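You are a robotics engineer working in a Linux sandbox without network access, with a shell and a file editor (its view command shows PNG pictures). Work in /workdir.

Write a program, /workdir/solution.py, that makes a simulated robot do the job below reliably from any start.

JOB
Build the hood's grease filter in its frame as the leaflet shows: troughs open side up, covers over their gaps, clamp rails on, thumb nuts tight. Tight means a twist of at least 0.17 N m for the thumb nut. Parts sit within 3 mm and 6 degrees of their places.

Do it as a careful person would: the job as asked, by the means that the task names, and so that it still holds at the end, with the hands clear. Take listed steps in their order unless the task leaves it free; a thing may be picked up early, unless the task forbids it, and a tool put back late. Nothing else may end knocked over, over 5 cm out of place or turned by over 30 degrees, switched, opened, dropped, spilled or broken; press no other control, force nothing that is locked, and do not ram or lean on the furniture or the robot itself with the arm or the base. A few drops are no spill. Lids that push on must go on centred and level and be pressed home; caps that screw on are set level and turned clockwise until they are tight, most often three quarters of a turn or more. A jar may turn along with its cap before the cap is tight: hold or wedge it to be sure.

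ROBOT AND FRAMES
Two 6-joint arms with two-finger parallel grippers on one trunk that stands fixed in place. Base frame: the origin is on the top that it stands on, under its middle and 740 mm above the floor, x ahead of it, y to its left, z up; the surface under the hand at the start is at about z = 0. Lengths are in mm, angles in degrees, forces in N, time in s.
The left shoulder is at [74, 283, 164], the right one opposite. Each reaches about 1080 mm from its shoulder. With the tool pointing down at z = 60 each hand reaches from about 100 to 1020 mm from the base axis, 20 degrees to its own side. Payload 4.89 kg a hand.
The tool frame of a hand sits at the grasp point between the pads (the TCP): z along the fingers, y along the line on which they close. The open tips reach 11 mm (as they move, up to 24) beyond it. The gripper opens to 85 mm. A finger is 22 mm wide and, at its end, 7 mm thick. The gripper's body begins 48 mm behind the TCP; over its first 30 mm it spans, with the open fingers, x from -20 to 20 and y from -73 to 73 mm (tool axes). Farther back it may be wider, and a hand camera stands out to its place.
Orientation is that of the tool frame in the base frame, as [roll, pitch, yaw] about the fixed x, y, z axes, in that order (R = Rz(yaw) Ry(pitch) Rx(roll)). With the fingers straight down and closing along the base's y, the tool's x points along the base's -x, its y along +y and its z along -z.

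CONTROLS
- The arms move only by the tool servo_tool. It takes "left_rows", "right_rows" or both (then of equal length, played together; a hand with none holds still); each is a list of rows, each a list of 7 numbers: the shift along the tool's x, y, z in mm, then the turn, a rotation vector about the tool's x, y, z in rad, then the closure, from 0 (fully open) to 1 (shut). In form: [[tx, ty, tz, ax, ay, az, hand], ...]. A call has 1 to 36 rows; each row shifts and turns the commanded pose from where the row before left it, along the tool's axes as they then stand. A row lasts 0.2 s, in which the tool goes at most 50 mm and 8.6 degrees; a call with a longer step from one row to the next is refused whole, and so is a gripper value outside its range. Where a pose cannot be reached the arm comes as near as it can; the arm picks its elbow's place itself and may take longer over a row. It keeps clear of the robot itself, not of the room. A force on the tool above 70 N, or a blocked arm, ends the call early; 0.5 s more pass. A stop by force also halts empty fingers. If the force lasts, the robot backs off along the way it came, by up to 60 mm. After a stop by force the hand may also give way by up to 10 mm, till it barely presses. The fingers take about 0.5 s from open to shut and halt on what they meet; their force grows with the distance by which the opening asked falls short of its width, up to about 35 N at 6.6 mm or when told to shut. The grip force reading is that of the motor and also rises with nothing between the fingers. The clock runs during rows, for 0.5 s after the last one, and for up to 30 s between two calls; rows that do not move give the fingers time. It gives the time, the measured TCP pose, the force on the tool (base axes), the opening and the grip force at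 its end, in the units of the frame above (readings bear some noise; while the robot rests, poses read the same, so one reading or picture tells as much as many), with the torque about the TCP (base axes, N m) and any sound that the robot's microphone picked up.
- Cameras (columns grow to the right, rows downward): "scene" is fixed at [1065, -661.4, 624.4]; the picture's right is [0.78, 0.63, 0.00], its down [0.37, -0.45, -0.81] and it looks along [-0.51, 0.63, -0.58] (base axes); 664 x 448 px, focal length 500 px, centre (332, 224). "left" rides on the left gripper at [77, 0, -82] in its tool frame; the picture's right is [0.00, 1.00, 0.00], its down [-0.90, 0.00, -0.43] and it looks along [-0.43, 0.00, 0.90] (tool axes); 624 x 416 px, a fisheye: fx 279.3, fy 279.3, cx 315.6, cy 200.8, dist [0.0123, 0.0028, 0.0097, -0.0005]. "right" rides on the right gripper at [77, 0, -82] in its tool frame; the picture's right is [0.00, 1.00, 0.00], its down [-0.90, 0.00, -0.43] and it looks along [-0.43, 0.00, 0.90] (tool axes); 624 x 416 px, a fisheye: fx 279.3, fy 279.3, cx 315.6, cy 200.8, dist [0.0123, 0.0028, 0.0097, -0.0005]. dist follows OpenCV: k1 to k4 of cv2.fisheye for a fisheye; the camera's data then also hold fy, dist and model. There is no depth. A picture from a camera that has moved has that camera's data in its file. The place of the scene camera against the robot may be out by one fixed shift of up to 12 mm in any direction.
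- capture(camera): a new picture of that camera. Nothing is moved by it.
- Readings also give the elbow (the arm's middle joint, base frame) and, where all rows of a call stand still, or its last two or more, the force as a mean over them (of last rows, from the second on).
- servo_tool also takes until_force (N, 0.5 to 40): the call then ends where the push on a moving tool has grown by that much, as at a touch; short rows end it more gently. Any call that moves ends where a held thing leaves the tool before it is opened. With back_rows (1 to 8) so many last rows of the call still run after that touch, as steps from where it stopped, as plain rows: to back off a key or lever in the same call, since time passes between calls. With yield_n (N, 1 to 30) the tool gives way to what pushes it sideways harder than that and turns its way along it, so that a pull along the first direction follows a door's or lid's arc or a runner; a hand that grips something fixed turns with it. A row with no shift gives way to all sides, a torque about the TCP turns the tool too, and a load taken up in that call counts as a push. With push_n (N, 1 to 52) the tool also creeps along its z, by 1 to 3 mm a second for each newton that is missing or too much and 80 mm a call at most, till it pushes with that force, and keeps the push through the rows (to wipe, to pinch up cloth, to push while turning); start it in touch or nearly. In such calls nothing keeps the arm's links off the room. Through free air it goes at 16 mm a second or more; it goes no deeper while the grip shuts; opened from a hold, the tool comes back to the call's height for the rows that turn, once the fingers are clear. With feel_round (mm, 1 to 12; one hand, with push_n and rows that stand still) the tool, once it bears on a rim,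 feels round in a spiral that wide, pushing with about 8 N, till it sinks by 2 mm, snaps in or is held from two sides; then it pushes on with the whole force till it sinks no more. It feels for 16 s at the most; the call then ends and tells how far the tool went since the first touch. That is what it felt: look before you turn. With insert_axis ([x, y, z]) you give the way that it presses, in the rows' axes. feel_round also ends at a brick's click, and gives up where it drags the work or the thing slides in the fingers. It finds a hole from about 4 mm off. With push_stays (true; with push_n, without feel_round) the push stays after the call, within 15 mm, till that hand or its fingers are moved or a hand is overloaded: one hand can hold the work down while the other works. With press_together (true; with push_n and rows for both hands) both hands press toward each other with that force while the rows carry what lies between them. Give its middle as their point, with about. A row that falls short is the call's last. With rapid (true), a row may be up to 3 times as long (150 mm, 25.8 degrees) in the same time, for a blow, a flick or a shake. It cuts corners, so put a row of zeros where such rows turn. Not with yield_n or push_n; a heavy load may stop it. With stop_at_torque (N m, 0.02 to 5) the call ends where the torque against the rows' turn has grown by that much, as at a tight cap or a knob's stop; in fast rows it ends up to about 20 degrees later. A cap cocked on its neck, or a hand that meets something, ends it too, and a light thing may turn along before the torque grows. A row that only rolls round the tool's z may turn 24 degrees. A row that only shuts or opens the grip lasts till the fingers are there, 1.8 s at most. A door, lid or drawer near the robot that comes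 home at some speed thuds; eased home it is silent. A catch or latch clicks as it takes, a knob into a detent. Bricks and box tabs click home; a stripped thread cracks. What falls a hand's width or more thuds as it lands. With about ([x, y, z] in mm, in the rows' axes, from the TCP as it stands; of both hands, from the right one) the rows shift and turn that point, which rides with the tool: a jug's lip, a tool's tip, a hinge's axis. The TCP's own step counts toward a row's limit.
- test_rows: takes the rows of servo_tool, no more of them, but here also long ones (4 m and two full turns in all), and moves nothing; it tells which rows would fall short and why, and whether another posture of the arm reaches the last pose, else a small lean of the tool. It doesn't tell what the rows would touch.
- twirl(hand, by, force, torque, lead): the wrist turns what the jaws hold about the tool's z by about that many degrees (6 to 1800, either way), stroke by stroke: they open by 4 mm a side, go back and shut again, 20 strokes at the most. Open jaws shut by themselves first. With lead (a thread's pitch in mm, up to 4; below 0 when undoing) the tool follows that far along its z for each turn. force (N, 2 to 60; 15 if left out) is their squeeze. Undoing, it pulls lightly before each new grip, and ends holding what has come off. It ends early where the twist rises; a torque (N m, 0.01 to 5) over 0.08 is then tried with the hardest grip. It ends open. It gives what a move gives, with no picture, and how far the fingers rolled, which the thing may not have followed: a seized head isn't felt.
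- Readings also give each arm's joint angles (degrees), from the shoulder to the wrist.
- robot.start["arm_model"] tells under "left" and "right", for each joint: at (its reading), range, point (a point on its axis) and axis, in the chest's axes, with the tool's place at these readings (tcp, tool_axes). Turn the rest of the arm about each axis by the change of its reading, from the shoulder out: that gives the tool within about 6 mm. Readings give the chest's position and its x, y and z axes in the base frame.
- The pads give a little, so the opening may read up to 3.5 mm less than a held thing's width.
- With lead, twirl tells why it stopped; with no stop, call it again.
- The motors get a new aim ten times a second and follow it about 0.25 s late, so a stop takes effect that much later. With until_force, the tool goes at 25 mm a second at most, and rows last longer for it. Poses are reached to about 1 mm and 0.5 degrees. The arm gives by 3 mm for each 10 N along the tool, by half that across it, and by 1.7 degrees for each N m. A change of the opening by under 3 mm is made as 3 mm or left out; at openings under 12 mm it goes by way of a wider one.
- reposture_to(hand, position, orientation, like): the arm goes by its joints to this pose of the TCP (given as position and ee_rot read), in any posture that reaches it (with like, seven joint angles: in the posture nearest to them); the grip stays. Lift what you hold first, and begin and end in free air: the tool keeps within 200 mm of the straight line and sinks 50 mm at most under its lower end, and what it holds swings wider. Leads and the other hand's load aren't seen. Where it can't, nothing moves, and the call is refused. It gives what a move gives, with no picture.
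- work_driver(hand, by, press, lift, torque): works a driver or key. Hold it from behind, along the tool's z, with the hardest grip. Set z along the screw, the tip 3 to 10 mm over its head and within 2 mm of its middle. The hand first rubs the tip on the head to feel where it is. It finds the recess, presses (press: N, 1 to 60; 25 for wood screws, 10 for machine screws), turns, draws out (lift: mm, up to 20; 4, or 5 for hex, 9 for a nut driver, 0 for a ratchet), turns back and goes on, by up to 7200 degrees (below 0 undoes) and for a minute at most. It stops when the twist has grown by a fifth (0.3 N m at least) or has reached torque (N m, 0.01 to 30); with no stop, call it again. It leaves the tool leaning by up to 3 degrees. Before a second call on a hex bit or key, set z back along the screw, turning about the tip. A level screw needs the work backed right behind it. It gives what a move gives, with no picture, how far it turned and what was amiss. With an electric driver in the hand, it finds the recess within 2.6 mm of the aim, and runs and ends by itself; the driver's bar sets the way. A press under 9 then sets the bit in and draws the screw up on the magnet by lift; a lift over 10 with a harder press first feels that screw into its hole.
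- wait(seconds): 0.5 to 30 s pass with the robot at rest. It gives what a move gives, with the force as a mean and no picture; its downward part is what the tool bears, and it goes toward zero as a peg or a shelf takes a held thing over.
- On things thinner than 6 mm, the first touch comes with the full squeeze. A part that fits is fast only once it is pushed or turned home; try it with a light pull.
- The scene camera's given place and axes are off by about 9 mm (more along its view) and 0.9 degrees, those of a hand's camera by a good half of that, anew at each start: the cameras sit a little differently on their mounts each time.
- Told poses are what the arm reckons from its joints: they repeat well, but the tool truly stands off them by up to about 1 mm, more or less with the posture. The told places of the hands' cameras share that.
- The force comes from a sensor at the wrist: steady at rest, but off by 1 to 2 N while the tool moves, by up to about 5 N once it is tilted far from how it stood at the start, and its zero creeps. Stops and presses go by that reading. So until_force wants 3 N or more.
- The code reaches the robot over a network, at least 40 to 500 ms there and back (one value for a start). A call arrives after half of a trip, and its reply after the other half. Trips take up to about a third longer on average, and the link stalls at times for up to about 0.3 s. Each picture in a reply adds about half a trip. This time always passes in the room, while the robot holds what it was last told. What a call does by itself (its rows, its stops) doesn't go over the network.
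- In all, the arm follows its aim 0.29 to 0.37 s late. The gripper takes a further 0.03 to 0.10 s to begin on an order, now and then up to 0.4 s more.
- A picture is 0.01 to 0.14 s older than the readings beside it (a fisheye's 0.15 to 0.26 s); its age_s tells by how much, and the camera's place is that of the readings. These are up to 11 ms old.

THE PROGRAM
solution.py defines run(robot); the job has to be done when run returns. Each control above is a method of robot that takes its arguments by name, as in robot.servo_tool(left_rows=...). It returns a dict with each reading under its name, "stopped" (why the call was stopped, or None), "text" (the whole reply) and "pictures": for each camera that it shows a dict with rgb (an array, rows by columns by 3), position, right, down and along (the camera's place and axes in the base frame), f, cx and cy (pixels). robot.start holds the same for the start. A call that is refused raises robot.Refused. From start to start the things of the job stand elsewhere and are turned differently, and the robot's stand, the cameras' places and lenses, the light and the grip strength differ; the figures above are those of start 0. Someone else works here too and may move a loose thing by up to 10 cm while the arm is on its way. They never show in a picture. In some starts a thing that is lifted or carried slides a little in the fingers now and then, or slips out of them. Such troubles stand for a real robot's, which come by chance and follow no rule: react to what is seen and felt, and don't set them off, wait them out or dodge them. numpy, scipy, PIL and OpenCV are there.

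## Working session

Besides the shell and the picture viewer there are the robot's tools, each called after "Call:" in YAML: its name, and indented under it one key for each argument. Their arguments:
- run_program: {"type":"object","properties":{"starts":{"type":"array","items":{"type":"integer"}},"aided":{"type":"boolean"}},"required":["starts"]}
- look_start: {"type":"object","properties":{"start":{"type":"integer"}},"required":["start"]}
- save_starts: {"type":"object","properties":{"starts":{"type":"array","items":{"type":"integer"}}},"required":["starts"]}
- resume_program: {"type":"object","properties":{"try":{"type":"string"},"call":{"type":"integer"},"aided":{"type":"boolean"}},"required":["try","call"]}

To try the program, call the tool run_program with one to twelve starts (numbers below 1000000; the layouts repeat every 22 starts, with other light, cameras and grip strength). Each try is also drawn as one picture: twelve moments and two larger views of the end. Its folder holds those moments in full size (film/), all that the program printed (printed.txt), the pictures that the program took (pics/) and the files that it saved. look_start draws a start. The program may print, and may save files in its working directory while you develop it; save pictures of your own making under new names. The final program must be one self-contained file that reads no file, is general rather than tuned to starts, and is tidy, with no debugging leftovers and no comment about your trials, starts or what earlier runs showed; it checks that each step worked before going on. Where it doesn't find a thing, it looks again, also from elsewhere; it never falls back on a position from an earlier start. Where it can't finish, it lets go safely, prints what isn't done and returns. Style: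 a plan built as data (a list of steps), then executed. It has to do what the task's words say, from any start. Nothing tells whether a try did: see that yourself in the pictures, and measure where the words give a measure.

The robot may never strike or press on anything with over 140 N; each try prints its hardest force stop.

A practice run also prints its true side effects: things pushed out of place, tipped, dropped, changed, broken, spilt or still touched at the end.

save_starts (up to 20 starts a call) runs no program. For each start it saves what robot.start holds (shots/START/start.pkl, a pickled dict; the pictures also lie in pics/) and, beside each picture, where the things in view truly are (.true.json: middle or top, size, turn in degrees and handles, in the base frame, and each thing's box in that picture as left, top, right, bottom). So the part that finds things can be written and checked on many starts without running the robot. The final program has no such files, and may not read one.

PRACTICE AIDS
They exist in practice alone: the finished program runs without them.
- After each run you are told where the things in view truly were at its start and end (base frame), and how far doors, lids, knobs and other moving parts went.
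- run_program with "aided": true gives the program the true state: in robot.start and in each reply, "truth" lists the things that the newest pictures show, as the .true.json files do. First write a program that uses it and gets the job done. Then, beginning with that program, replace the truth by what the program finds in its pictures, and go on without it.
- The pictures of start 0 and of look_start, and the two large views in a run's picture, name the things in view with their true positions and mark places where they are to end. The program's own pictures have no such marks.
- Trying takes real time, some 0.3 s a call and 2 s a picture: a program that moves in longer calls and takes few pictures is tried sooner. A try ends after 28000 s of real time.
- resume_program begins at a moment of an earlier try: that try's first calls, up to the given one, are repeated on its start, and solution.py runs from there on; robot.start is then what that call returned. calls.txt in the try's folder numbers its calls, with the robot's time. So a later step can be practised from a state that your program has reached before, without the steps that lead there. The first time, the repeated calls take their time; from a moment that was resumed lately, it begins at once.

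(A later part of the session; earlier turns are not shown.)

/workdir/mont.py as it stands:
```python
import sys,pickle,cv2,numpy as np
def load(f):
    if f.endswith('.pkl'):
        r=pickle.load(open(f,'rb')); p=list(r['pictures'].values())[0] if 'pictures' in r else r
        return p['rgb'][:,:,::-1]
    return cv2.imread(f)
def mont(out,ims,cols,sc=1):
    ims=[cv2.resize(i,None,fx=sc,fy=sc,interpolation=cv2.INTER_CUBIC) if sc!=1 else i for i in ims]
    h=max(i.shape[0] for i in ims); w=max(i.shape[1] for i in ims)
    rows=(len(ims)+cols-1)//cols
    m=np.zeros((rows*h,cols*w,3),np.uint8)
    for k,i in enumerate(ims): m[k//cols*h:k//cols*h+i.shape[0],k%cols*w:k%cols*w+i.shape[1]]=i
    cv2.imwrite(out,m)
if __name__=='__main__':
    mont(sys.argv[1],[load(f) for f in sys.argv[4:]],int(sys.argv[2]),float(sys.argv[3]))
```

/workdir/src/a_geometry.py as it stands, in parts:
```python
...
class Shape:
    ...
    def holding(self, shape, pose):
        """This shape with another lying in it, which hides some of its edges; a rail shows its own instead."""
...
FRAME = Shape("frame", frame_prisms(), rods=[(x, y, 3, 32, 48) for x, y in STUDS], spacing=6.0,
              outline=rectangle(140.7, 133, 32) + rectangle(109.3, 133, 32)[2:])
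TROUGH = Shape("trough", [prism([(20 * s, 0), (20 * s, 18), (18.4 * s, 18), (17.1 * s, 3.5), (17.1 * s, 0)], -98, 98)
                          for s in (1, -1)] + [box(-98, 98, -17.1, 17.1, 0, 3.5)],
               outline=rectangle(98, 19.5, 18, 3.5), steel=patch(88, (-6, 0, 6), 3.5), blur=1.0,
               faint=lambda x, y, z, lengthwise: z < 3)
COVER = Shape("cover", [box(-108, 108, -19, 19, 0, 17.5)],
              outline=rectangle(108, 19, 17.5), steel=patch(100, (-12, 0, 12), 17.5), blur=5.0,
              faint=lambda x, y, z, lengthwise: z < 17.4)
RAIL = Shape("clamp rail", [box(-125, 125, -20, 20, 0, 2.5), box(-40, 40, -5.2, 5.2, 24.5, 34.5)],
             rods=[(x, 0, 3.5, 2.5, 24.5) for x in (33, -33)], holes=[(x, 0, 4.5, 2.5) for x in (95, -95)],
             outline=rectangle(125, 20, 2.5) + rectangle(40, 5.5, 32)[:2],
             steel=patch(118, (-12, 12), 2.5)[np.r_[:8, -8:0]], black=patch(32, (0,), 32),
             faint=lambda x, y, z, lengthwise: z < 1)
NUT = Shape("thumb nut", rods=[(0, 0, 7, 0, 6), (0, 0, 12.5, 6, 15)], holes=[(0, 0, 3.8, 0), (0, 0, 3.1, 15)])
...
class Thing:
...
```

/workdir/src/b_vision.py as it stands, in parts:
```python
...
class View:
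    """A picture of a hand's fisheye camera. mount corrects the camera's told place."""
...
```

Call:
run_program:
  starts: [88,91,94,97]
  aided: true

```text
start 88: the program ran to its end; ended at 1148 s after 744 calls; force stops 0; side effects: none; picture: runs/011_start88/film.png
truly, at the start (base frame, mm): filter frame middle [507.0, 16.0, 24.0], turned 95.0 degrees; baffle trough middle [571.0, -295.0, 17.0], turned 90.0 degrees; baffle trough middle [505.0, -295.0, 17.0], turned 90.0 degrees; baffle trough middle [439.0, -295.0, 17.0], turned 90.0 degrees; baffle trough middle [373.0, -295.0, 17.0], turned 90.0 degrees; baffle cover middle [503.0, 325.0, 17.0], turned 91.0 degrees; baffle cover middle [437.0, 324.0, 17.0], turned 91.0 degrees; baffle cover middle [371.0, 322.0, 17.0], turned 91.0 degrees; clamp rail middle [635.0, 329.0, 26.0], turned 91.0 degrees; clamp rail middle [569.0, 327.0, 26.0], turned 91.0 degrees; thumb nut middle [654.0, -439.0, 12.0], turned 9.0 degrees; thumb nut middle [584.0, -480.0, 8.0], turned -32.0 degrees; thumb nut middle [684.0, -52.0, 8.0], turned -95.0 degrees; thumb nut middle [624.0, -180.0, 16.0], turned -45.0 degrees; trough board middle [505.0, -295.0, 4.0], turned 90.0 degrees; cover board middle [503.0, 325.0, 4.0], turned 91.0 degrees
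truly, at the end (base frame, mm): filter frame middle [507.0, 16.0, 24.0], turned 95.0 degrees; baffle trough middle [596.0, 24.0, 12.0], turned 95.0 degrees; baffle trough middle [477.0, 14.0, 12.0], turned 95.0 degrees; baffle trough middle [537.0, 20.0, 12.0], turned 95.0 degrees; baffle trough middle [417.0, 8.0, 12.0], turned 95.0 degrees; baffle cover middle [446.0, 11.0, 23.0], turned 95.0 degrees; baffle cover middle [506.0, 16.0, 23.0], turned 95.0 degrees; baffle cover middle [567.0, 20.0, 23.0], turned 95.0 degrees; clamp rail middle [496.0, 136.0, 50.0], turned 5.0 degrees; clamp rail middle [519.0, -104.0, 50.0], turned 5.0 degrees; thumb nut middle [462.0, -294.0, 16.0], turned -28.0 degrees; thumb nut middle [584.0, -480.0, 8.0], turned -32.0 degrees; thumb nut middle [401.0, 128.0, 43.0], turned 106.0 degrees; thumb nut middle [612.0, -96.0, 43.0], turned 43.0 degrees
thumb nut 1: the thumb nut has not come tight
thumb nut 1: the thumb nut has not come tight
thumb nut 1: the thumb nut has not come tight
thumb nut 1: the thumb nut has not come tight
thumb nut 1: the thumb nut has not come tight
thumb nut 1: the thumb nut does not go into its seat
thumb nut 1: the thumb nut does not go into its seat
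Not done: thumb nut 1, thumb nut 2, thumb nut 3, thumb nut 4

start 91: the program ran to its end; ended at 423 s after 285 calls; force stops 0; side effects: none; picture: runs/011_start91/film.png
truly, at the start (base frame, mm): filter frame middle [450.0, -4.0, 24.0], turned 175.0 degrees; baffle trough middle [571.0, -295.0, 17.0], turned 90.0 degrees; baffle trough middle [505.0, -295.0, 17.0], turned 90.0 degrees; baffle trough middle [439.0, -295.0, 17.0], turned 90.0 degrees; baffle trough middle [373.0, -295.0, 17.0], turned 90.0 degrees; baffle cover middle [503.0, 308.0, 17.0], turned 91.0 degrees; baffle cover middle [437.0, 306.0, 17.0], turned 91.0 degrees; baffle cover middle [372.0, 283.0, 17.0], turned 92.0 degrees; clamp rail middle [646.0, 353.0, 26.0], turned -98.0 degrees; clamp rail middle [569.0, 310.0, 26.0], turned 91.0 degrees; thumb nut middle [534.0, -474.0, 8.0], turned -44.0 degrees; thumb nut middle [658.0, -313.0, 16.0], turned -130.0 degrees; thumb nut middle [614.0, -454.0, 8.0], turned -98.0 degrees; thumb nut middle [669.0, -179.0, 16.0], turned -92.0 degrees; trough board middle [505.0, -295.0, 4.0], turned 90.0 degrees; cover board middle [503.0, 308.0, 4.0], turned 91.0 degrees
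truly, at the end (base frame, mm): filter frame middle [450.0, -4.0, 24.0], turned 175.0 degrees; baffle trough middle [452.0, 25.0, 12.0], turned 175.0 degrees; baffle trough middle [459.0, 85.0, 12.0], turned 175.0 degrees; baffle trough middle [440.0, -295.0, 17.0], turned 90.0 degrees; baffle trough middle [373.0, -295.0, 17.0], turned 90.0 degrees; baffle cover middle [503.0, 308.0, 17.0], turned 91.0 degrees; baffle cover middle [437.0, 306.0, 17.0], turned 91.0 degrees; baffle cover middle [372.0, 283.0, 17.0], turned 92.0 degrees; clamp rail middle [646.0, 353.0, 26.0], turned -98.0 degrees; clamp rail middle [569.0, 310.0, 26.0], turned 91.0 degrees; thumb nut middle [534.0, -474.0, 8.0], turned -44.0 degrees; thumb nut middle [658.0, -313.0, 16.0], turned -130.0 degrees; thumb nut middle [614.0, -454.0, 8.0], turned -98.0 degrees; thumb nut middle [669.0, -179.0, 16.0], turned -92.0 degrees
trough 1: the trough has left the right hand
trough 2: the trough has turned in the fingers
trough 3: the trough is not well in the fingers
trough 3: the fingers met something on their way down to the trough
trough 3: the trough is not where it was
trough 3: no trough lies where one was seen
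trough 3: the trough is not well in the fingers
trough 3: the trough is not well in the fingers
trough 3: no trough lies where one was seen
Not done: trough 3, trough 4, cover 1, cover 2, cover 3, clamp rail 1, clamp rail 2, thumb nut 1, thumb nut 2, thumb nut 3, thumb nut 4

start 94: the program ran to its end; ended at 406 s after 265 calls; force stops 0; side effects: pressed on tile bench with the arm or base; picture: runs/011_start94/film.png
truly, at the start (base frame, mm): filter frame middle [438.0, 18.0, 24.0], turned 0.0 degrees; baffle trough middle [567.0, -307.0, 17.0], turned 94.0 degrees; baffle trough middle [501.0, -312.0, 17.0], turned 94.0 degrees; baffle trough middle [435.0, -316.0, 17.0], turned 94.0 degrees; baffle trough middle [363.0, -420.0, 17.0], turned 85.0 degrees; baffle cover middle [505.0, 315.0, 17.0], turned 90.0 degrees; baffle cover middle [439.0, 315.0, 17.0], turned 90.0 degrees; baffle cover middle [373.0, 315.0, 17.0], turned 90.0 degrees; clamp rail middle [658.0, 272.0, 26.0], turned 74.0 degrees; clamp rail middle [571.0, 315.0, 26.0], turned 90.0 degrees; thumb nut middle [703.0, -318.0, 8.0], turned 120.0 degrees; thumb nut middle [613.0, -203.0, 16.0], turned 63.0 degrees; thumb nut middle [625.0, -400.0, 16.0], turned -75.0 degrees; thumb nut middle [626.0, -140.0, 8.0], turned 4.0 degrees; trough board middle [501.0, -312.0, 4.0], turned 94.0 degrees; cover board middle [505.0, 315.0, 4.0], turned 90.0 degrees
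truly, at the end (base frame, mm): filter frame middle [438.0, 20.0, 24.0], turned 0.0 degrees; baffle trough middle [438.0, 110.0, 12.0], turned -180.0 degrees; baffle trough middle [438.0, 51.0, 12.0], turned 180.0 degrees; baffle trough middle [437.0, -70.0, 12.0], turned -180.0 degrees; baffle trough middle [438.0, -10.0, 12.0], turned 180.0 degrees; baffle cover middle [505.0, 315.0, 17.0], turned 90.0 degrees; baffle cover middle [439.0, 315.0, 17.0], turned 90.0 degrees; baffle cover middle [373.0, 315.0, 17.0], turned 90.0 degrees; clamp rail middle [658.0, 272.0, 26.0], turned 74.0 degrees; clamp rail middle [571.0, 315.0, 26.0], turned 90.0 degrees; thumb nut middle [703.0, -318.0, 8.0], turned 120.0 degrees; thumb nut middle [613.0, -203.0, 16.0], turned 63.0 degrees; thumb nut middle [624.0, -400.0, 16.0], turned -75.0 degrees; thumb nut middle [626.0, -140.0, 8.0], turned 4.0 degrees
cover 1: the cover is not where it was
cover 1: the left arm fell short of [425. -71.  78.]: stopped in row 3 (left hand): the arm was blocked; the commanded pose is now the measured one
cover 1: the left arm fell short of [415. -99. 109.]: stopped in row 7 (left hand): the arm was blocked; the commanded pose is now the measured one
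cover 1: the cover is not well in the fingers
cover 1: the cover is not where it was
cover 1: the left arm fell short of [414. -71. 111.]: stopped in row 8 (left hand): the arm was blocked; the commanded pose is now the measured one
cover 1: the cover is not well in the fingers
Not done: cover 1, cover 2, cover 3, clamp rail 1, clamp rail 2, thumb nut 1, thumb nut 2, thumb nut 3, thumb nut 4

start 97: the program ran to its end; ended at 405 s after 283 calls; force stops 0; side effects: none; picture: runs/011_start97/film.png
truly, at the start (base frame, mm): filter frame middle [485.0, 11.0, 24.0], turned 90.0 degrees; baffle trough middle [574.0, -319.0, 17.0], turned 87.0 degrees; baffle trough middle [508.0, -316.0, 17.0], turned 87.0 degrees; baffle trough middle [442.0, -313.0, 17.0], turned 87.0 degrees; baffle trough middle [376.0, -310.0, 17.0], turned 87.0 degrees; baffle cover middle [505.0, 315.0, 17.0], turned 90.0 degrees; baffle cover middle [439.0, 315.0, 17.0], turned 90.0 degrees; baffle cover middle [371.0, 282.0, 17.0], turned -83.0 degrees; clamp rail middle [684.0, 298.0, 23.0], turned 88.0 degrees; clamp rail middle [571.0, 315.0, 26.0], turned 90.0 degrees; thumb nut middle [489.0, -451.0, 10.0], turned 177.0 degrees; thumb nut middle [673.0, -13.0, 8.0], turned -138.0 degrees; thumb nut middle [682.0, 83.0, 8.0], turned 87.0 degrees; thumb nut middle [655.0, -107.0, 8.0], turned 93.0 degrees; cover board middle [505.0, 315.0, 4.0], turned 90.0 degrees; trough board middle [508.0, -316.0, 4.0], turned 87.0 degrees
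truly, at the end (base frame, mm): filter frame middle [485.0, 17.0, 24.0], turned 90.0 degrees; baffle trough middle [515.0, 17.0, 12.0], turned 90.0 degrees; baffle trough middle [453.0, 35.0, 26.0], turned 89.0 degrees; baffle trough middle [575.0, 16.0, 12.0], turned 90.0 degrees; baffle trough middle [376.0, -311.0, 17.0], turned 87.0 degrees; baffle cover middle [505.0, 315.0, 17.0], turned 90.0 degrees; baffle cover middle [439.0, 315.0, 17.0], turned 90.0 degrees; baffle cover middle [371.0, 282.0, 17.0], turned -83.0 degrees; clamp rail middle [684.0, 298.0, 23.0], turned 88.0 degrees; clamp rail middle [571.0, 315.0, 26.0], turned 90.0 degrees; thumb nut middle [489.0, -451.0, 10.0], turned 177.0 degrees; thumb nut middle [673.0, -13.0, 8.0], turned -138.0 degrees; thumb nut middle [682.0, 83.0, 8.0], turned 87.0 degrees; thumb nut middle [655.0, -107.0, 8.0], turned 93.0 degrees
trough 3: the trough is not where it was
trough 3: the trough is not where it was
trough 3: the trough does not go into its seat
trough 3: the trough is not well in the fingers
trough 3: no trough lies where one was seen
trough 3: the trough is not well in the fingers
trough 3: the trough is not well in the fingers
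Not done: trough 3, trough 4, cover 1, cover 2, cover 3, clamp rail 1, clamp rail 2, thumb nut 1, thumb nut 2, thumb nut 3, thumb nut 4
```

```bash
cd /workdir; cut -c1-230 runs/011_start88/log.txt | grep -v curve | head -150
```

```text
c7 p3 t11 survey (507.1 15.1 0.0 y95.3 r0.0 p0.0) (276.1 56.8 3.9 y83.6 r0.3 p0.3) (-0.2 1.2 -1.1 y0.3 r0.0 p-0.0)
c7 p3 t11 DONE survey by the left hand
c14 p6 t28 survey (507.2 16.1 0.0 y95.2 r0.0 p0.0) (272.4 63.2 -0.8 y83.0 r0.7 p-0.3) (2.1 2.1 -2.5 y-1.0 r0.2 p-0.2)
c14 p6 t28 DONE survey by the right hand
c16 p7 t34 scan troug(570.3 -295.5 8.2 y90.3 r-0.4 p0.0)0.80 troug(438.7 -295.5 6.9 y90.1 r-0.2 p0.0)0.76 troug(504.4 -295.6 7.7 y90.3 r-0.4 p-0.1)0.75 troug(369.0 -295.9 7.6 y90.2 r13.0 p-0.1)0.72
c18 p8 t38 bar fit[0.71 0.69 0.71] (571.1 -295.4 7.1 y89.9 r0.0 p0.0) (-316.0 -35.2 7.1 y-5.3 r0.0 p0.0)
c20 p9 t41 pre fit[0.53 0.68 0.54] (-0.2 -0.1 -0.0 y-0.2 r0.0 p-0.0)
c25 p9 t48 grip 0.76 40.00
c28 p10 t52 held fit[0.65 0.26 0.61] (-0.7 -0.0 -3.0 y-0.0 r-0.0 p1.3)
c28 p10 t52 frame fit[0.76 0.77 0.77] (0.0 0.9 0.2 y0.1 r0.0 p-0.0)
c30 p11 t54 held fit[0.32 0.60 0.35] (0.6 0.0 0.0 y0.0 r0.0 p-2.5)
c30 p11 t54 frame fit[0.74 0.73 0.73] (-0.1 -1.3 0.3 y-0.0 r0.0 p-0.0)
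c34 p11 t61 set -2.34 [0.6, -0.4, 1.4] [-0.17, 0.04, 0.06]
c39 p12 t66 frame fit[0.77 0.77 0.77] (-0.1 0.4 0.1 y0.0 r0.0 p-0.0)
c39 p12 t66 bar fit[0.86 0.63 0.83] (596.8 23.3 1.0 y-84.6 r-2.4 p1.2) (-0.9 -89.8 0.4 y-179.9 r-2.4 p1.2)
c39 p12 t66 DONE trough 1
c42 p13 t71 bar fit[0.88 0.74 0.86] (439.3 -295.4 5.3 y90.0 r-3.5 p-0.7) (-303.8 96.3 4.7 y-5.2 r-3.5 p-0.7)
c44 p14 t74 pre fit[0.72 0.54 0.71] (-0.0 -0.1 -0.0 y0.0 r-0.0 p-0.0)
c47 p14 t78 grip 0.76 40.50
c50 p15 t82 held fit[0.58 0.57 0.58] (-0.2 -0.0 -0.0 y-0.0 r-0.0 p-0.2)
c50 p15 t82 frame fit[0.80 0.76 0.78] (-0.1 0.4 -0.1 y0.0 r0.0 p-0.0)
c52 p16 t84 held fit[0.64 0.51 0.63] (0.1 -0.0 0.0 y0.0 r-0.0 p0.1)
c52 p16 t84 frame fit[0.83 0.69 0.72] (-0.1 -0.1 0.1 y-0.0 r0.0 p-0.0)
c56 p16 t91 set -2.91 [0.5, 0.3, 0.5] [0.04, 0.06, 0.0]
c61 p17 t97 frame fit[0.82 0.76 0.77] (0.1 -0.4 -0.1 y-0.0 r-0.0 p-0.0)
c61 p17 t97 bar fit[0.87 0.77 0.86] (537.1 18.6 0.4 y-84.7 r-4.1 p1.1) (-0.0 -29.8 -0.2 y-180.0 r-4.1 p1.1)
c64 p18 t100 pre fit[0.67 0.47 0.66] (-0.8 -0.2 -0.0 y-0.0 r0.0 p0.0)
c69 p18 t107 grip 0.54 40.00
c72 p19 t110 held fit[0.76 0.60 0.74] (1.7 -0.0 0.0 y0.0 r-0.0 p-0.3)
c72 p19 t110 frame fit[0.78 0.69 0.72] (0.1 0.7 0.1 y-0.0 r0.0 p-0.0)
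c74 p20 t112 held fit[0.77 0.83 0.77] (-0.7 0.0 0.0 y0.0 r0.0 p0.1)
c74 p20 t112 frame fit[0.84 0.67 0.72] (-0.2 -0.3 -0.0 y0.0 r0.0 p-0.0)
c78 p20 t119 set -2.45 [-0.1, -0.2, -0.2] [-0.03, 0.02, -0.04]
c83 p21 t125 frame fit[0.81 0.75 0.77] (0.2 -0.1 -0.1 y0.0 r0.0 p0.0)
c83 p21 t125 bar fit[0.88 0.74 0.86] (537.5 18.9 0.4 y-84.4 r4.5 p0.9) (0.2 -30.5 -0.1 y-179.7 r4.5 p0.9)
c86 p22 t128 pre fit[0.72 0.58 0.70] (0.6 0.0 -0.0 y0.0 r-0.0 p0.0)
c89 p22 t133 grip 0.77 40.00
c92 p23 t136 held fit[0.57 0.54 0.56] (1.9 0.0 0.0 y0.0 r0.0 p-1.2)
c92 p23 t136 frame fit[0.77 0.69 0.72] (0.1 -0.1 -0.0 y-0.0 r0.0 p-0.0)
c94 p24 t138 held fit[0.65 0.71 0.66] (-0.9 -0.0 0.0 y-0.0 r0.0 p0.6)
c94 p24 t138 frame fit[0.80 0.63 0.68] (-0.1 0.1 0.2 y-0.0 r0.0 p-0.0)
c98 p24 t145   stop: stopped in row 11 (right hand): the force on the tool changed by as much as was asked; the commanded pose now lies on the row's line, as far along as the tool got
c98 p24 t145 set 6.18 [0.4, 0.4, 1.3] [0.05, 0.05, 0.01]
c101 p25 t148 held fit[0.71 0.79 0.72] (-0.2 -0.0 0.1 y-0.0 r-0.0 p6.8)
c101 p25 t148 frame fit[0.83 0.67 0.72] (-0.1 0.2 0.1 y0.0 r0.0 p-0.0)
c105 p25 t154   stop: stopped in row 11 (right hand): the force on the tool changed by as much as was asked; the commanded pose now lies on the row's line, as far along as the tool got
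c105 p25 t154 set 4.33 [0.0, 0.8, 2.0] [-0.22, -0.05, 0.02]
c108 p26 t157 held fit[0.70 0.71 0.70] (-1.2 0.0 0.1 y0.0 r0.0 p6.8)
c108 p26 t157 frame fit[0.79 0.70 0.72] (0.2 -0.1 0.0 y0.0 r0.0 p-0.0)
c112 p26 t164 set -3.29 [-0.2, 0.0, 0.3] [0.04, -0.04, 0.02]
c117 p27 t170 frame fit[0.77 0.75 0.76] (1.1 -0.3 -0.1 y0.0 r0.0 p-0.0)
c117 p27 t170 bar fit[0.86 0.74 0.84] (537.9 16.7 1.7 y-85.0 r-2.6 p1.6) (-2.0 -30.5 1.1 y179.8 r-2.6 p1.6)
c117 p27 t170 DONE trough 2
c120 p28 t174 bar fit[0.88 0.72 0.85] (508.8 -295.2 5.5 y90.1 r3.0 p-0.6) (-309.8 27.0 4.9 y-5.1 r3.0 p-0.6)
c122 p29 t177 pre fit[0.78 0.51 0.75] (0.1 -0.1 -0.0 y-0.1 r-0.0 p-0.0)
c127 p29 t184 grip 0.64 40.50
c130 p30 t188 held fit[0.50 0.60 0.51] (2.9 0.0 3.0 y0.0 r0.0 p0.5)
c130 p30 t188 frame fit[0.87 0.66 0.74] (-0.0 -0.0 -0.1 y-0.0 r-0.0 p-0.0)
c132 p31 t190 held fit[0.53 0.71 0.55] (-3.1 -0.0 -0.0 y-0.0 r-0.0 p-1.8)
c132 p31 t190 frame fit[0.75 0.63 0.67] (0.5 0.1 0.1 y0.1 r0.0 p-0.0)
c136 p31 t198   stop: stopped in row 11 (right hand): the force on the tool changed by as much as was asked; the commanded pose now lies on the row's line, as far along as the tool got
c136 p31 t198 set 0.17 [-0.4, 0.7, 0.5] [-0.12, -0.02, -0.02]
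c141 p32 t203 frame fit[0.80 0.72 0.74] (-0.4 -0.0 -0.1 y-0.1 r0.0 p-0.0)
c141 p32 t203 bar fit[0.87 0.76 0.86] (477.6 13.7 -0.6 y-84.7 r-4.1 p0.9) (0.5 29.7 -1.1 y-179.9 r-4.1 p0.9)
c144 p33 t207 pre fit[0.73 0.71 0.73] (0.6 -0.1 0.0 y0.0 r0.0 p0.0)
c147 p33 t211 grip 1.11 40.00
c150 p34 t214 held fit[0.57 0.80 0.59] (1.7 -0.0 0.0 y0.0 r-0.0 p-2.8)
c150 p34 t214 frame fit[0.86 0.66 0.73] (0.3 0.3 -0.1 y0.0 r-0.0 p-0.0)
c152 p35 t216 held fit[0.57 0.77 0.59] (-0.2 0.0 0.0 y-0.0 r0.0 p1.5)
c152 p35 t216 frame fit[0.80 0.59 0.65] (-0.2 -0.1 0.1 y0.0 r0.0 p-0.0)
c156 p35 t223 set -3.17 [0.4, -0.1, -0.8] [-0.01, 0.05, 0.01]
c161 p36 t229 frame fit[0.80 0.73 0.75] (0.1 0.0 0.0 y-0.0 r0.0 p-0.0)
c161 p36 t229 bar fit[0.88 0.76 0.86] (477.4 12.6 1.1 y-84.8 r-2.6 p1.0) (-0.7 30.0 0.6 y180.0 r-2.6 p1.0)
c161 p36 t229 DONE trough 3
c164 p37 t233 bar fit[0.86 0.72 0.84] (375.9 -295.8 5.0 y90.1 r5.8 p-1.1) (-298.4 159.2 4.5 y-5.1 r5.8 p-1.1)
c166 p38 t236 pre fit[0.71 0.60 0.70] (-0.3 -0.1 -0.0 y-0.2 r0.0 p0.0)
c170 p38 t242 grip 1.19 40.50
c173 p39 t246 held fit[0.66 0.40 0.64] (0.3 0.0 0.0 y0.0 r0.0 p-0.2)
c173 p39 t246 frame fit[0.83 0.63 0.70] (-0.2 -0.2 -0.1 y-0.0 r0.0 p-0.0)
c175 p40 t248 held fit[0.63 0.40 0.61] (-0.3 0.0 0.0 y-0.0 r0.0 p-0.2)
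c175 p40 t248 frame fit[0.78 0.58 0.63] (0.3 0.3 0.3 y0.1 r0.0 p-0.0)
c179 p40 t255 set -2.90 [0.0, -0.5, 0.9] [0.11, 0.03, 0.02]
c184 p41 t261 frame fit[0.82 0.72 0.74] (-0.1 -0.2 -0.0 y-0.0 r-0.0 p-0.0)
c184 p41 t261 bar fit[0.85 0.67 0.82] (416.9 6.7 0.6 y-84.8 r-3.9 p1.3) (-0.9 90.8 -0.1 y179.9 r-3.9 p1.3)
c187 p42 t264 pre fit[0.77 0.59 0.76] (0.0 0.1 -0.0 y-0.0 r0.0 p-0.0)
c192 p42 t271 grip 0.71 40.00
c195 p43 t274 held fit[0.67 0.46 0.65] (-0.4 0.0 0.0 y0.0 r0.0 p-1.2)
c195 p43 t274 frame fit[0.87 0.64 0.72] (0.4 -0.3 -0.1 y-0.0 r0.0 p-0.0)
c197 p44 t276 held fit[0.73 0.66 0.73] (0.6 0.0 0.0 y-0.0 r0.0 p0.2)
c197 p44 t276 frame fit[0.81 0.56 0.63] (-0.5 0.4 0.1 y0.0 r0.0 p-0.0)
c201 p44 t283 set -3.27 [0.0, 0.4, -0.6] [-0.08, 0.01, 0.01]
c206 p45 t288 frame fit[0.87 0.70 0.73] (0.1 -0.2 0.1 y-0.0 r-0.0 p-0.0)
c206 p45 t288 bar fit[0.86 0.75 0.85] (417.1 7.0 0.9 y-84.6 r-4.2 p1.1) (-0.8 90.5 0.2 y-179.8 r-4.2 p1.0)
c206 p45 t288 DONE trough 4
c209 p46 t295 scan cover(371.3 321.0 9.9 y91.6 r-0.1 p-0.0)1.00 cover(436.6 322.6 9.8 y91.5 r-0.0 p-0.1)1.00 cover(501.8 324.4 9.9 y91.5 r0.1 p-0.0)1.00 clamp(635.1 327.9 7.2 y91.4 r-0.1 p0.1)0.88 clamp(568.8 326.2 7.8 y91.5 r-0.1
c211 p47 t299 bar fit[0.94 1.00 0.96] (370.6 321.8 11.3 y91.4 r0.0 p-0.0) (317.0 108.1 10.6 y-3.9 r-0.0 p0.0)
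c213 p48 t301 pre fit[0.58 0.95 0.64] (-0.0 -0.4 -0.0 y-0.6 r-0.0 p-0.0)
c218 p48 t308 grip 0.51 40.00
c221 p49 t313 held fit[0.60 0.89 0.68] (0.2 -0.0 0.0 y-0.0 r0.0 p-1.7)
c221 p49 t313 frame fit[0.74 0.66 0.68] (0.2 0.7 -0.1 y0.0 r0.0 p-0.0)
c223 p50 t315 held fit[0.64 1.00 0.73] (0.9 -0.0 0.0 y-0.0 r0.0 p-0.0)
c223 p50 t315 frame fit[0.63 0.55 0.57] (-0.3 0.1 0.1 y-0.0 r-0.0 p0.0)
c225 p50 t318   stop: stopped in row 8 (left hand): the force on the tool changed by as much as was asked; the commanded pose now lies on the row's line, as far along as the tool got
c225 p50 t318 set 7.30 [0.0, -0.3, 0.7] [-0.15, -0.01, 0.02]
c228 p51 t321 held fit[0.47 1.00 0.60] (-0.2 -0.0 0.0 y-0.0 r-0.0 p1.7)
c228 p51 t321 frame fit[0.69 0.55 0.59] (0.1 -0.1 -0.0 y0.0 r0.0 p-0.0)
c232 p51 t327   stop: stopped in row 7 (left hand): the force on the tool changed by as much as was asked; the commanded pose now lies on the row's line, as far along as the tool got
c232 p51 t327 set 6.38 [-0.1, 0.1, 1.1] [-0.11, -0.04, 0.02]
c235 p52 t329 held fit[0.62 1.00 0.72] (-0.9 -0.0 0.0 y-0.0 r0.0 p3.7)
c235 p52 t329 frame fit[0.71 0.60 0.63] (-0.2 -0.2 -0.1 y-0.0 r-0.0 p0.0)
c239 p52 t336 set -2.40 [-1.0, 1.7, 3.2] [-0.26, -0.13, -0.04]
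c244 p53 t341 frame fit[0.77 0.63 0.67] (1.4 0.1 -0.2 y0.0 r0.0 p-0.0)
c244 p53 t341 bar fit[0.91 0.97 0.92] (567.4 19.9 17.1 y-84.7 r0.0 p0.0) (-1.7 -61.0 16.8 y-179.9 r0.0 p-0.0)
c244 p53 t341 DONE cover 1
c246 p54 t344 bar fit[0.78 1.00 0.84] (436.3 323.4 11.8 y91.4 r-0.0 p-0.0) (312.5 41.9 11.5 y-3.9 r-0.0 p0.0)
c248 p55 t346 pre fit[0.43 1.00 0.53] (-0.3 0.4 -0.0 y-0.3 r-0.0 p0.0)
c253 p55 t354 grip 0.82 40.00
c256 p56 t358 held fit[0.58 0.89 0.65] (-0.1 -0.0 0.0 y-0.0 r0.0 p-1.1)
c256 p56 t358 frame fit[0.67 0.63 0.64] (0.3 -0.1 0.0 y0.0 r-0.0 p-0.0)
c258 p57 t360 held fit[0.63 0.95 0.71] (0.3 -0.0 0.0 y-0.0 r0.0 p-0.6)
c258 p57 t360 frame fit[0.69 0.55 0.60] (-0.3 0.3 0.2 y-0.0 r-0.0 p0.0)
c261 p57 t365   stop: stopped in row 8 (left hand): the force on the tool changed by as much as was asked; the commanded pose now lies on the row's line, as far along as the tool got
c261 p57 t365 set 0.13 [-0.5, 0.3, 1.0] [0.0, -0.09, 0.01]
c266 p58 t370 frame fit[0.72 0.61 0.63] (-0.1 -0.4 -0.2 y0.0 r-0.0 p0.0)
c266 p58 t370 bar fit[0.85 0.95 0.88] (507.2 15.6 15.6 y-84.8 r0.0 p0.0) (-0.2 -0.4 15.3 y180.0 r0.0 p-0.0)
c266 p58 t370 DONE cover 2
c268 p59 t374 bar fit[0.81 1.00 0.86] (502.4 325.0 11.6 y91.4 r-0.0 p-0.0) (308.3 -23.8 11.3 y-3.9 r-0.0 p0.0)
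c270 p60 t376 pre fit[0.48 1.00 0.57] (-0.3 0.2 -0.0 y-0.3 r-0.0 p0.0)
c272 p60 t380 grip 0.85 40.00
c275 p61 t384 held fit[0.49 0.95 0.61] (0.1 0.0 0.0 y0.0 r-0.0 p-0.6)
c275 p61 t384 frame fit[0.61 0.62 0.61] (0.4 0.8 0.2 y0.1 r-0.0 p0.0)
c277 p62 t386 held fit[0.53 1.00 0.64] (0.5 -0.0 0.0 y0.0 r0.0 p-0.5)
c277 p62 t386 frame fit[0.61 0.65 0.64] (0.0 -0.2 -0.0 y-0.0 r-0.0 p0.0)
c280 p62 t391   stop: stopped in row 8 (left hand): the force on the tool changed by as much as was asked; the commanded pose now lies on the row's line, as far along as the tool got
c280 p62 t391 set -0.12 [0.2, 1.1, 0.5] [-0.22, -0.05, 0.05]
c285 p63 t397 frame fit[0.66 0.65 0.65] (-0.5 -0.3 -0.3 y-0.1 r-0.0 p0.0)
c285 p63 t397 bar fit[0.68 1.00 0.76] (446.4 8.8 15.9 y-85.0 r0.0 p0.0) (-1.3 60.5 15.8 y179.8 r0.0 p-0.0)
c285 p63 t397 DONE cover 3
c287 p64 t400 bar fit[0.86 0.77 0.83] (634.3 328.4 8.1 y91.4 r0.0 p-0.0) (299.7 -155.9 7.9 y-3.8 r-0.0 p0.0)
c289 p65 t403 pre fit[0.77 0.58 0.70] (-0.3 -0.1 0.0 y-0.0 r-0.0 p0.0)
c294 p65 t410 grip 0.38 12.00
c297 p66 t416 held fit[0.74 0.72 0.73] (-0.4 -0.2 -0.2 y0.1 r-0.3 p0.3)
c297 p66 t416 frame fit[0.71 0.75 0.74] (-0.0 -1.4 0.2 y0.0 r0.0 p0.0)
c299 p67 t418 held fit[0.66 0.63 0.65] (0.4 0.3 -0.4 y-0.1 r0.2 p-0.5)
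c299 p67 t418 frame fit[0.75 0.66 0.68] (0.1 0.1 -0.1 y0.0 r0.0 p-0.0)
c303 p67 t424   stop: stopped in row 7 (left hand): the force on the tool changed by as much as was asked; the commanded pose now lies on the row's line, as far along as the tool got
c303 p67 t424 set -0.33 [-0.5, 0.3, -1.6] [-0.05, -0.1, 0.03]
c307 p68 t428 frame fit[0.73 0.70 0.71] (0.2 0.2 0.1 y0.0 r0.0 p0.0)
c307 p68 t428 bar fit[0.71 0.59 0.67] (496.5 135.8 32.7 y-175.0 r-0.0 p0.0) (120.3 -0.1 32.4 y89.7 r0.0 p0.0)
c307 p68 t428 DONE clamp rail 1
```

```bash
cd /workdir && cat > lg.sh <<'E'
#!/bin/bash
# lg.sh run [from] [to]
sed -e 's/stopped in row \([0-9]*\) (\([a-z]*\) hand): the force on the tool changed.*/touch/' -e 's/r-\?0\.0 p-\?0\.0)/)/g' -e 's/fit\[/[/g' /workdir/runs/$1/log.txt | grep -v 'stop: touch' | awk -v a=${2:-0} -v b=${3:-99999} '{c=substr($1,2)+0; if(c>=a&&c<=b)print}' | cut -c1-${W:-200}
E
chmod +x lg.sh; tail -qn1 runs/011_*/log.txt; ./lg.sh 011_start88 308 | grep -v ' curve ' | cut -c1-170; grep ' curve ' runs/011_start88/log.txt | awk '{printf "%s:%s ",$5,$6} END{print ""}'
```

```text
c744 p129 t1148 END real 5241 cpu 39
c285 p89 t423 END real 1574 cpu 50
c265 p63 t406 END real 1615 cpu 28
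c283 p76 t404 END real 1621 cpu 38
c309 p69 t432 bar [0.87 0.79 0.84] (568.2 326.7 8.1 y91.4 ) (303.7 -89.2 7.8 y-3.9 )
c311 p70 t435 pre [0.79 0.55 0.70] (-0.4 -0.0 0.0 y0.0 )
c316 p70 t442 grip 0.22 12.00
c319 p71 t447 held [0.56 0.58 0.57] (-0.0 -0.0 0.2 y0.1 r-0.1 p0.3)
c319 p71 t447 frame [0.58 0.60 0.59] (0.3 0.1 0.1 y0.0 )
c321 p72 t449 held [0.84 0.52 0.71] (0.6 0.0 -0.2 y-0.0 r-0.3 p0.1)
c321 p72 t449 frame [0.59 0.59 0.59] (-0.0 0.1 0.2 y0.0 )
c325 p72 t455 set -0.23 [-0.2, 0.4, -1.2] [-0.06, -0.14, 0.0]
c329 p73 t460 frame [0.61 0.54 0.57] (0.1 0.2 0.1 y-0.0 )
c329 p73 t460 bar [0.77 0.60 0.71] (518.8 -104.4 33.0 y-175.0 ) (-121.3 -0.6 32.3 y89.7 )
c329 p73 t460 DONE clamp rail 2
c332 p74 t467 scan thumb(625.0 -185.5 4.5 y0.0 )1.00 thumb(685.0 -52.0 4.5 y0.0 )0.94
c336 p76 t472 nut [684.72, -52.39, 10.18] 0.54 [0.90 0.97 0.95] (684.4 -52.2 0.7 y0.4 r-1.5 p0.1)
c338 p77 t476 pre [0.67 0.67 0.67] (-0.2 -0.5 0.0 y-0.0 )
c342 p77 t483 grip 0.60 24.40
c345 p78 t491 held [1.00 0.90 0.92] (1.0 -0.2 0.2 y-0.0 r0.0 p0.7)
c345 p78 t491 frame [0.66 0.63 0.64] (-0.6 -1.2 0.2 y-0.1 )
c347 p79 t493 held [1.00 0.95 0.96] (-0.4 -0.1 0.2 y0.0 r0.0 p-0.6)
c347 p79 t493 frame [0.65 0.62 0.63] (-0.2 -0.0 0.5 y-0.1 )
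c347 p79 t493 stud [0.25 0.54 0.53] (0.1 0.2 0.0 y-0.0 )
c352 p79 t500 set -2.26 [0.5, 0.4, -2.1] [-0.02, 0.02, 0.01]
c353 p79 t504 stroke 290.00 False [-0.5, -0.1, 0.6] [-0.01, -0.05, 0.03] 23.20
c360 p79 t517 stroke 590.70 False [-1.6, 2.8, 2.3] [0.04, 0.16, 0.02] 24.40
c365 p79 t527 stroke 890.80 False [-2.0, 2.1, 2.5] [-0.07, 0.0, 0.02] 24.80
c369 p79 t537 stroke 1191.50 False [-1.7, 2.2, 0.1] [-0.06, 0.01, 0.01] 23.20
c373 p79 t546 stroke 1492.10 False [-2.0, 1.9, 2.0] [-0.04, -0.01, 0.02] 24.80
c378 p79 t557 stroke 1792.00 False [-0.8, 2.7, 0.1] [0.0, -0.06, 0.04] 24.80
c382 p79 t566 stroke 2092.30 False [-1.0, 2.4, 1.3] [0.02, -0.06, 0.02] 23.20
c389 p79 t577 stroke 2161.20 True [-0.6, 0.1, -0.2] [-0.03, -0.03, -0.06] 24.40
c402 p79 t601 tight 2281.70 120.50 False [0.07, 0.13, 0.15]
c404 p79 t604 TROUBLE the thumb nut has not come tight
c408 p80 t609 scan thumb(626.4 -186.4 4.5 y0.0 )1.00 thumb(392.4 139.1 4.5 y0.0 )0.66
c412 p82 t616 nut [620.21, -180.64, 22.26] 0.09 [0.96 0.94 0.94] (621.5 -180.4 8.1 y90.3 r-1.3 p0.5)
c415 p83 t620 pre [0.79 0.88 0.85] (0.0 -0.5 0.0 y-0.0 )
c420 p83 t627 grip 0.64 24.80
c423 p84 t633 held [1.00 0.93 0.94] (0.2 0.1 0.4 y-0.0 r-0.0 p0.4)
c423 p84 t633 frame [0.91 0.71 0.77] (0.5 0.3 0.2 y-0.0 )
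c425 p85 t634 held [1.00 0.93 0.94] (-0.1 -0.2 0.2 y0.0 )
c425 p85 t634 frame [0.90 0.63 0.73] (-0.1 0.1 0.3 y0.0 )
c425 p85 t634 stud [0.50 0.74 0.73] (-0.5 -0.1 -0.0 y-0.0 )
c430 p85 t641 set 4.64 [0.2, 0.2, 0.1] [-0.01, 0.04, 0.0]
c433 p86 t644 held [1.00 0.93 0.94] (-0.2 0.2 0.4 y0.0 r-0.0 p1.9)
c433 p86 t644 frame [0.91 0.64 0.74] (0.4 -0.0 0.1 y-0.0 )
c433 p86 t644 stud [0.25 0.76 0.72] (-0.3 0.1 0.0 y0.0 )
c438 p86 t651 set -0.61 [0.1, 0.0, 0.9] [0.02, 0.01, 0.01]
c444 p86 t660 stroke 300.20 False [0.8, -0.6, 0.0] [0.0, 0.02, 0.05] 24.80
c449 p86 t670 stroke 599.70 False [0.4, 0.0, -0.3] [0.02, 0.02, 0.02] 23.20
c453 p86 t680 stroke 899.40 False [0.3, 0.3, 0.6] [0.02, 0.01, 0.05] 24.80
c458 p86 t690 stroke 1199.10 False [-3.7, -2.5, 3.7] [-0.02, 0.01, 0.03] 24.80
c462 p86 t701 stroke 1499.60 False [0.5, -0.1, 0.8] [0.05, -0.02, 0.02] 23.20
c466 p86 t710 stroke 1799.60 False [0.3, -0.7, 2.4] [0.03, 0.08, 0.02] 24.80
c472 p86 t722 stroke 2099.60 False [-3.4, -3.3, 2.7] [-0.01, 0.04, 0.04] 24.80
c477 p86 t732 stroke 2184.00 True [1.1, 1.6, -0.5] [-0.01, 0.18, -0.31] 23.20
c483 p86 t748 tight 2304.60 120.60 False [0.04, -0.03, 0.13]
c485 p86 t751 TROUBLE the thumb nut has not come tight
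c488 p87 t754 scan thumb(629.0 -108.8 4.5 y0.0 )0.86 thumb(393.5 138.7 4.5 y0.0 )0.65
c492 p89 t761 nut [615.86, -95.06, 44.97] 3.49 [0.92 0.84 0.86] (613.2 -96.1 35.5 y90.5 r-1.7 p1.5)
c498 p89 t777 stroke 2167.10 True [-0.2, 0.0, 0.2] [0.01, -0.01, 0.16] 23.70
c506 p89 t795 tight 2287.90 120.80 False [0.06, -0.05, 0.1]
c508 p89 t798 TROUBLE the thumb nut has not come tight
c512 p90 t802 scan thumb(628.7 -109.5 4.5 y0.0 )0.87 thumb(393.2 139.5 4.5 y0.0 )0.66
c514 p91 t805 scan thumb(623.5 -108.7 4.5 y0.0 )0.88
c516 p92 t808 scan thumb(584.5 -481.2 4.5 y0.0 )1.00 thumb(653.5 -442.2 4.5 y0.0 )1.00 thumb(626.5 -77.7 4.5 y0.0 )0.98
c520 p94 t814 nut [612.42, -96.07, 37.52] 0.78 [0.84 0.81 0.82] (612.6 -96.1 35.5 y0.0 r-0.8 p0.8)
c528 p94 t831 stroke 2169.60 True [-0.7, 0.2, 0.2] [-0.02, -0.07, -0.07] 23.20
c536 p94 t849 tight 2290.80 121.20 False [0.15, 0.11, -0.01]
c538 p94 t853 TROUBLE the thumb nut has not come tight
c541 p95 t856 scan thumb(629.1 -108.5 4.5 y0.0 )0.86 thumb(393.6 139.0 4.5 y0.0 )0.68
c543 p96 t859 scan thumb(623.5 -108.2 4.5 y0.0 )0.87
c545 p97 t862 scan thumb(584.5 -479.9 4.5 y0.0 )1.00 thumb(653.5 -440.9 4.5 y0.0 )1.00 thumb(626.5 -77.9 4.5 y0.0 )0.97
c549 p99 t868 nut [616.36, -96.47, 38.95] 3.44 [0.85 0.79 0.81] (613.1 -96.0 35.0 y89.9 r0.3 p-0.2)
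c558 p99 t885 stroke 2172.50 True [-1.1, 0.8, 0.0] [-0.11, -0.04, -0.05] 23.20
c569 p99 t909 tight 2293.10 120.60 False [0.01, -0.03, 0.12]
c571 p99 t912 TROUBLE the thumb nut has not come tight
c575 p100 t917 scan thumb(629.5 -109.9 4.5 y0.0 )0.86 thumb(394.0 139.1 4.5 y0.0 )0.66
c577 p101 t920 scan thumb(622.0 -107.3 4.5 y0.0 )0.88
c579 p102 t922 scan thumb(584.5 -480.9 4.5 y0.0 )1.00 thumb(653.5 -441.9 4.5 y0.0 )1.00 thumb(626.5 -77.4 4.5 y0.0 )0.99
c583 p104 t928 nut [654.23, -441.05, 12.3] 1.01 [0.73 0.71 0.72] (653.0 -431.7 12.9 y-80.2 r0.8 p89.4)
c587 p106 t937 pre [0.75 0.77 0.77] (1.1 -0.5 0.0 y-0.0 )
c592 p106 t945 grip 0.62 23.20
c603 p108 t965 nut [462.2, -294.24, 21.23] 0.40 [0.92 0.94 0.93] (462.7 -294.8 8.2 y-0.7 r3.0 p0.3)
c606 p109 t969 pre [0.83 0.86 0.85] (0.0 0.5 0.0 y-0.0 )
c608 p109 t973 grip 0.35 24.80
c611 p110 t978 held [1.00 0.93 0.94] (0.9 -0.2 0.1 y-0.0 r0.0 p0.6)
c611 p110 t978 frame [0.94 0.70 0.79] (0.5 0.8 0.2 y0.0 )
c613 p111 t980 held [1.00 0.88 0.90] (0.1 0.1 0.2 y-0.0 r-0.0 p-0.2)
c613 p111 t980 frame [0.93 0.62 0.74] (-0.1 0.1 0.3 y0.0 )
c613 p111 t980 stud [0.25 0.75 0.72] (0.1 0.9 0.0 y0.0 )
c616 p111 t984 set 8.47 [-0.3, -0.2, 0.8] [0.02, -0.04, -0.01]
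c619 p112 t987 held [1.00 0.89 0.90] (-0.0 -0.0 0.3 y-0.0 r0.0 p0.2)
c619 p112 t987 frame [0.90 0.63 0.74] (-0.1 -0.9 0.1 y-0.0 )
c619 p112 t987 stud [0.50 0.76 0.76] (0.1 0.9 0.0 y0.0 )
c622 p112 t991 set 8.48 [0.3, 0.4, 1.0] [0.02, -0.02, -0.01]
c625 p113 t993 held [1.00 0.89 0.90] (0.2 -0.0 0.1 y-0.0 r0.0 p-0.1)
c625 p113 t993 frame [0.91 0.61 0.73] (-0.1 -1.0 0.0 y0.0 )
c625 p113 t993 stud [0.25 0.63 0.61] (0.2 0.7 0.0 y-0.0 )
c630 p113 t1000 set 8.53 [-0.6, -0.4, 0.8] [0.06, -0.1, 0.0]
c633 p114 t1002 held [1.00 0.89 0.90] (-0.1 -0.1 0.1 y-0.0 r0.0 p-0.1)
c633 p114 t1002 frame [0.91 0.64 0.75] (-0.3 -0.7 0.1 y-0.0 )
c633 p114 t1002 stud [0.75 0.63 0.66] (-0.1 0.4 0.0 y0.0 )
c638 p114 t1009 set 8.61 [-0.3, -0.2, 0.7] [0.04, -0.04, 0.0]
c641 p115 t1011 held [1.00 0.86 0.88] (-0.1 0.2 0.2 y0.0 r-0.0 p-0.1)
c641 p115 t1011 frame [0.91 0.59 0.72] (0.1 -0.4 0.1 y-0.0 )
c641 p115 t1011 stud [0.25 0.68 0.66] (0.0 0.7 0.0 y0.0 )
c644 p115 t1015 set 8.49 [-0.5, 0.1, 1.0] [0.0, -0.04, 0.0]
c647 p116 t1018 held [1.00 0.81 0.83] (0.0 -0.0 0.0 y0.0 r0.0 p0.8)
c647 p116 t1018 frame [0.92 0.64 0.75] (-0.1 -0.7 -0.0 y0.0 )
c647 p116 t1018 stud [0.50 0.71 0.71] (-0.3 0.2 0.0 y-0.0 )
c650 p116 t1022 set 8.55 [-0.2, -0.4, 0.7] [0.08, -0.06, 0.01]
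c653 p117 t1024 held [1.00 0.91 0.92] (0.2 -0.0 0.1 y-0.0 )
c653 p117 t1024 frame [0.92 0.64 0.76] (0.4 -0.2 -0.1 y0.0 )
c653 p117 t1024 stud [0.50 0.67 0.67] (0.0 0.7 0.0 y0.0 )
c658 p117 t1030 set 8.56 [-0.2, -0.1, 0.5] [0.05, -0.06, 0.0]
c659 p117 t1032 TROUBLE the thumb nut does not go into its seat
c668 p118 t1048 scan thumb(463.3 -304.8 4.5 y0.0 )1.00 thumb(628.3 -108.3 4.5 y0.0 )0.84 thumb(392.8 139.2 4.5 y0.0 )0.67
c672 p120 t1055 nut [461.31, -294.81, 22.29] 0.13 [0.96 0.97 0.96] (462.0 -295.0 8.2 y90.3 r-1.6 p-0.1)
c675 p121 t1059 pre [0.75 0.89 0.85] (-0.0 -0.7 0.0 y-0.0 )
c680 p121 t1066 grip 0.65 24.40
c683 p122 t1072 held [1.00 0.95 0.96] (0.1 -0.1 0.4 y-0.0 r-0.0 p0.2)
c683 p122 t1072 frame [0.92 0.67 0.75] (0.1 0.4 0.1 y-0.0 )
c685 p123 t1074 held [1.00 0.93 0.94] (1.0 0.2 0.3 y-0.0 r-0.0 p-0.2)
c685 p123 t1074 frame [0.89 0.58 0.69] (-0.0 -0.1 0.1 y0.0 )
c685 p123 t1074 stud [0.25 0.59 0.57] (0.3 0.8 0.0 y0.0 )
c690 p123 t1080 set 8.59 [-0.3, -0.3, -0.3] [0.05, 0.01, -0.01]
c693 p124 t1083 held [1.00 0.88 0.89] (-0.8 -0.2 0.2 y-0.0 r0.0 p0.4)
c693 p124 t1083 frame [0.91 0.58 0.70] (-0.4 -0.7 0.2 y-0.0 )
c693 p124 t1083 stud [0.75 0.60 0.61] (0.3 0.7 0.0 y-0.0 )
c698 p124 t1090 set 8.59 [0.5, -0.5, 0.3] [0.08, 0.0, 0.0]
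c701 p125 t1092 held [1.00 0.82 0.85] (-0.4 0.1 0.3 y-0.0 r-0.0 p0.4)
c701 p125 t1092 frame [0.91 0.63 0.73] (-0.3 -0.8 0.1 y-0.0 )
c701 p125 t1092 stud [0.50 0.56 0.56] (0.4 0.6 0.0 y-0.0 )
c706 p125 t1098 set 8.62 [0.2, 0.1, 0.5] [0.0, 0.01, 0.0]
c709 p126 t1101 held [1.00 0.90 0.91] (0.6 -0.1 0.0 y-0.0 r0.0 p0.2)
c709 p126 t1101 frame [0.89 0.64 0.73] (-0.4 -0.6 0.0 y-0.0 )
c709 p126 t1101 stud [0.50 0.79 0.78] (-0.1 0.2 0.0 y0.0 )
c714 p126 t1107 set 8.75 [0.2, 0.1, 0.5] [0.02, -0.01, 0.0]
c717 p127 t1110 held [1.00 0.85 0.87] (-0.2 0.2 0.1 y0.0 r-0.0 p0.1)
c717 p127 t1110 frame [0.93 0.63 0.74] (0.1 -0.2 0.0 y-0.0 )
c717 p127 t1110 stud [0.50 0.68 0.67] (-0.2 0.1 0.0 y0.0 )
c722 p127 t1116 set 8.43 [0.5, 0.1, 0.3] [0.04, 0.01, -0.01]
c725 p128 t1119 held [1.00 0.93 0.94] (-0.2 -0.1 0.3 y-0.0 r0.0 p-0.1)
c725 p128 t1119 frame [0.87 0.63 0.73] (0.3 -0.1 0.0 y0.0 )
c725 p128 t1119 stud [0.50 0.75 0.74] (-0.1 0.5 0.0 y-0.0 )
c730 p128 t1125 set 8.83 [0.4, 0.0, 0.3] [0.04, 0.03, 0.01]
c733 p129 t1128 held [1.00 0.90 0.91] (0.2 -0.0 0.2 y-0.0 r0.0 p0.4)
c733 p129 t1128 frame [0.90 0.65 0.74] (0.0 -0.6 0.0 y-0.0 )
c733 p129 t1128 stud [0.50 0.78 0.78] (0.1 0.7 0.0 y0.0 )
c736 p129 t1132 set 8.98 [0.1, -0.1, 0.3] [0.0, -0.02, 0.0]
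c737 p129 t1133 TROUBLE the thumb nut does not go into its seat
c744 p129 t1148 END real 5241 cpu 39
-146.10:0.08 -142.40:0.13 -138.40:0.18 -134.50:0.25 -130.70:0.29 -146.60:0.42 -146.30:0.21 -142.80:0.46 -146.20:-0.04 -142.70:0.26 -139.30:0.49 -146.10:-0.06 -142.50:0.06 -138.80:0.33 
```

```bash
cd /workdir && cat >> dev.py <<'E'
SH={s.name:s for s in (FRAME,TROUGH,COVER,RAIL,NUT)}
def lv(run,n,blank=True):
    d=pickle.load(open(glob.glob(f'/workdir/runs/{run}')[0]+'/v%03d.pkl'%n,'rb')); p=dict(d['pic']); p['rgb']=cv2.imdecode(d['png'],1)
    v=View(p,np.eye(4) if d['mount'] is None else d['mount'],d['tool'],d['width']); v.d=d; v.rgb=p['rgb']; v.truth=d['truth'] or []
    sh=FRAME
    for nme,q in d['built']: sh=sh.holding(SH[nme],q)
    v.frame=None if d['frame'] is None else Thing(sh,d['frame'])
    v.held=d['load'] and Thing(SH[d['load'][0]],d['tool']@d['load'][1])
    v.loose=[Thing(SH[a],b) for a,b in d['loose']]
    return v
def raw(v,sc=1): return cv2.resize(v.rgb[:,:,::-1],None,fx=sc,fy=sc,interpolation=cv2.INTER_CUBIC)
def sheet(ims,cols,out='/workdir/view/a.png',labels=None):
    ims=[i.copy() for i in ims]
    if labels:
        for i,l in zip(ims,labels): cv2.putText(i,str(l),(4,16),0,0.55,(0,0,255),2)
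    while len(ims)%cols: ims.append(np.zeros_like(ims[0]))
    cv2.imwrite(out,np.vstack([np.hstack(ims[i:i+cols]) for i in range(0,len(ims),cols)]))
E
python3 - <<'E'
from dev import *
vs=[lv('011_start88',n) for n in (28,29,30,31)]
sheet([raw(v,1.3) for v in vs],2)
E
```

```text
(no output)
```

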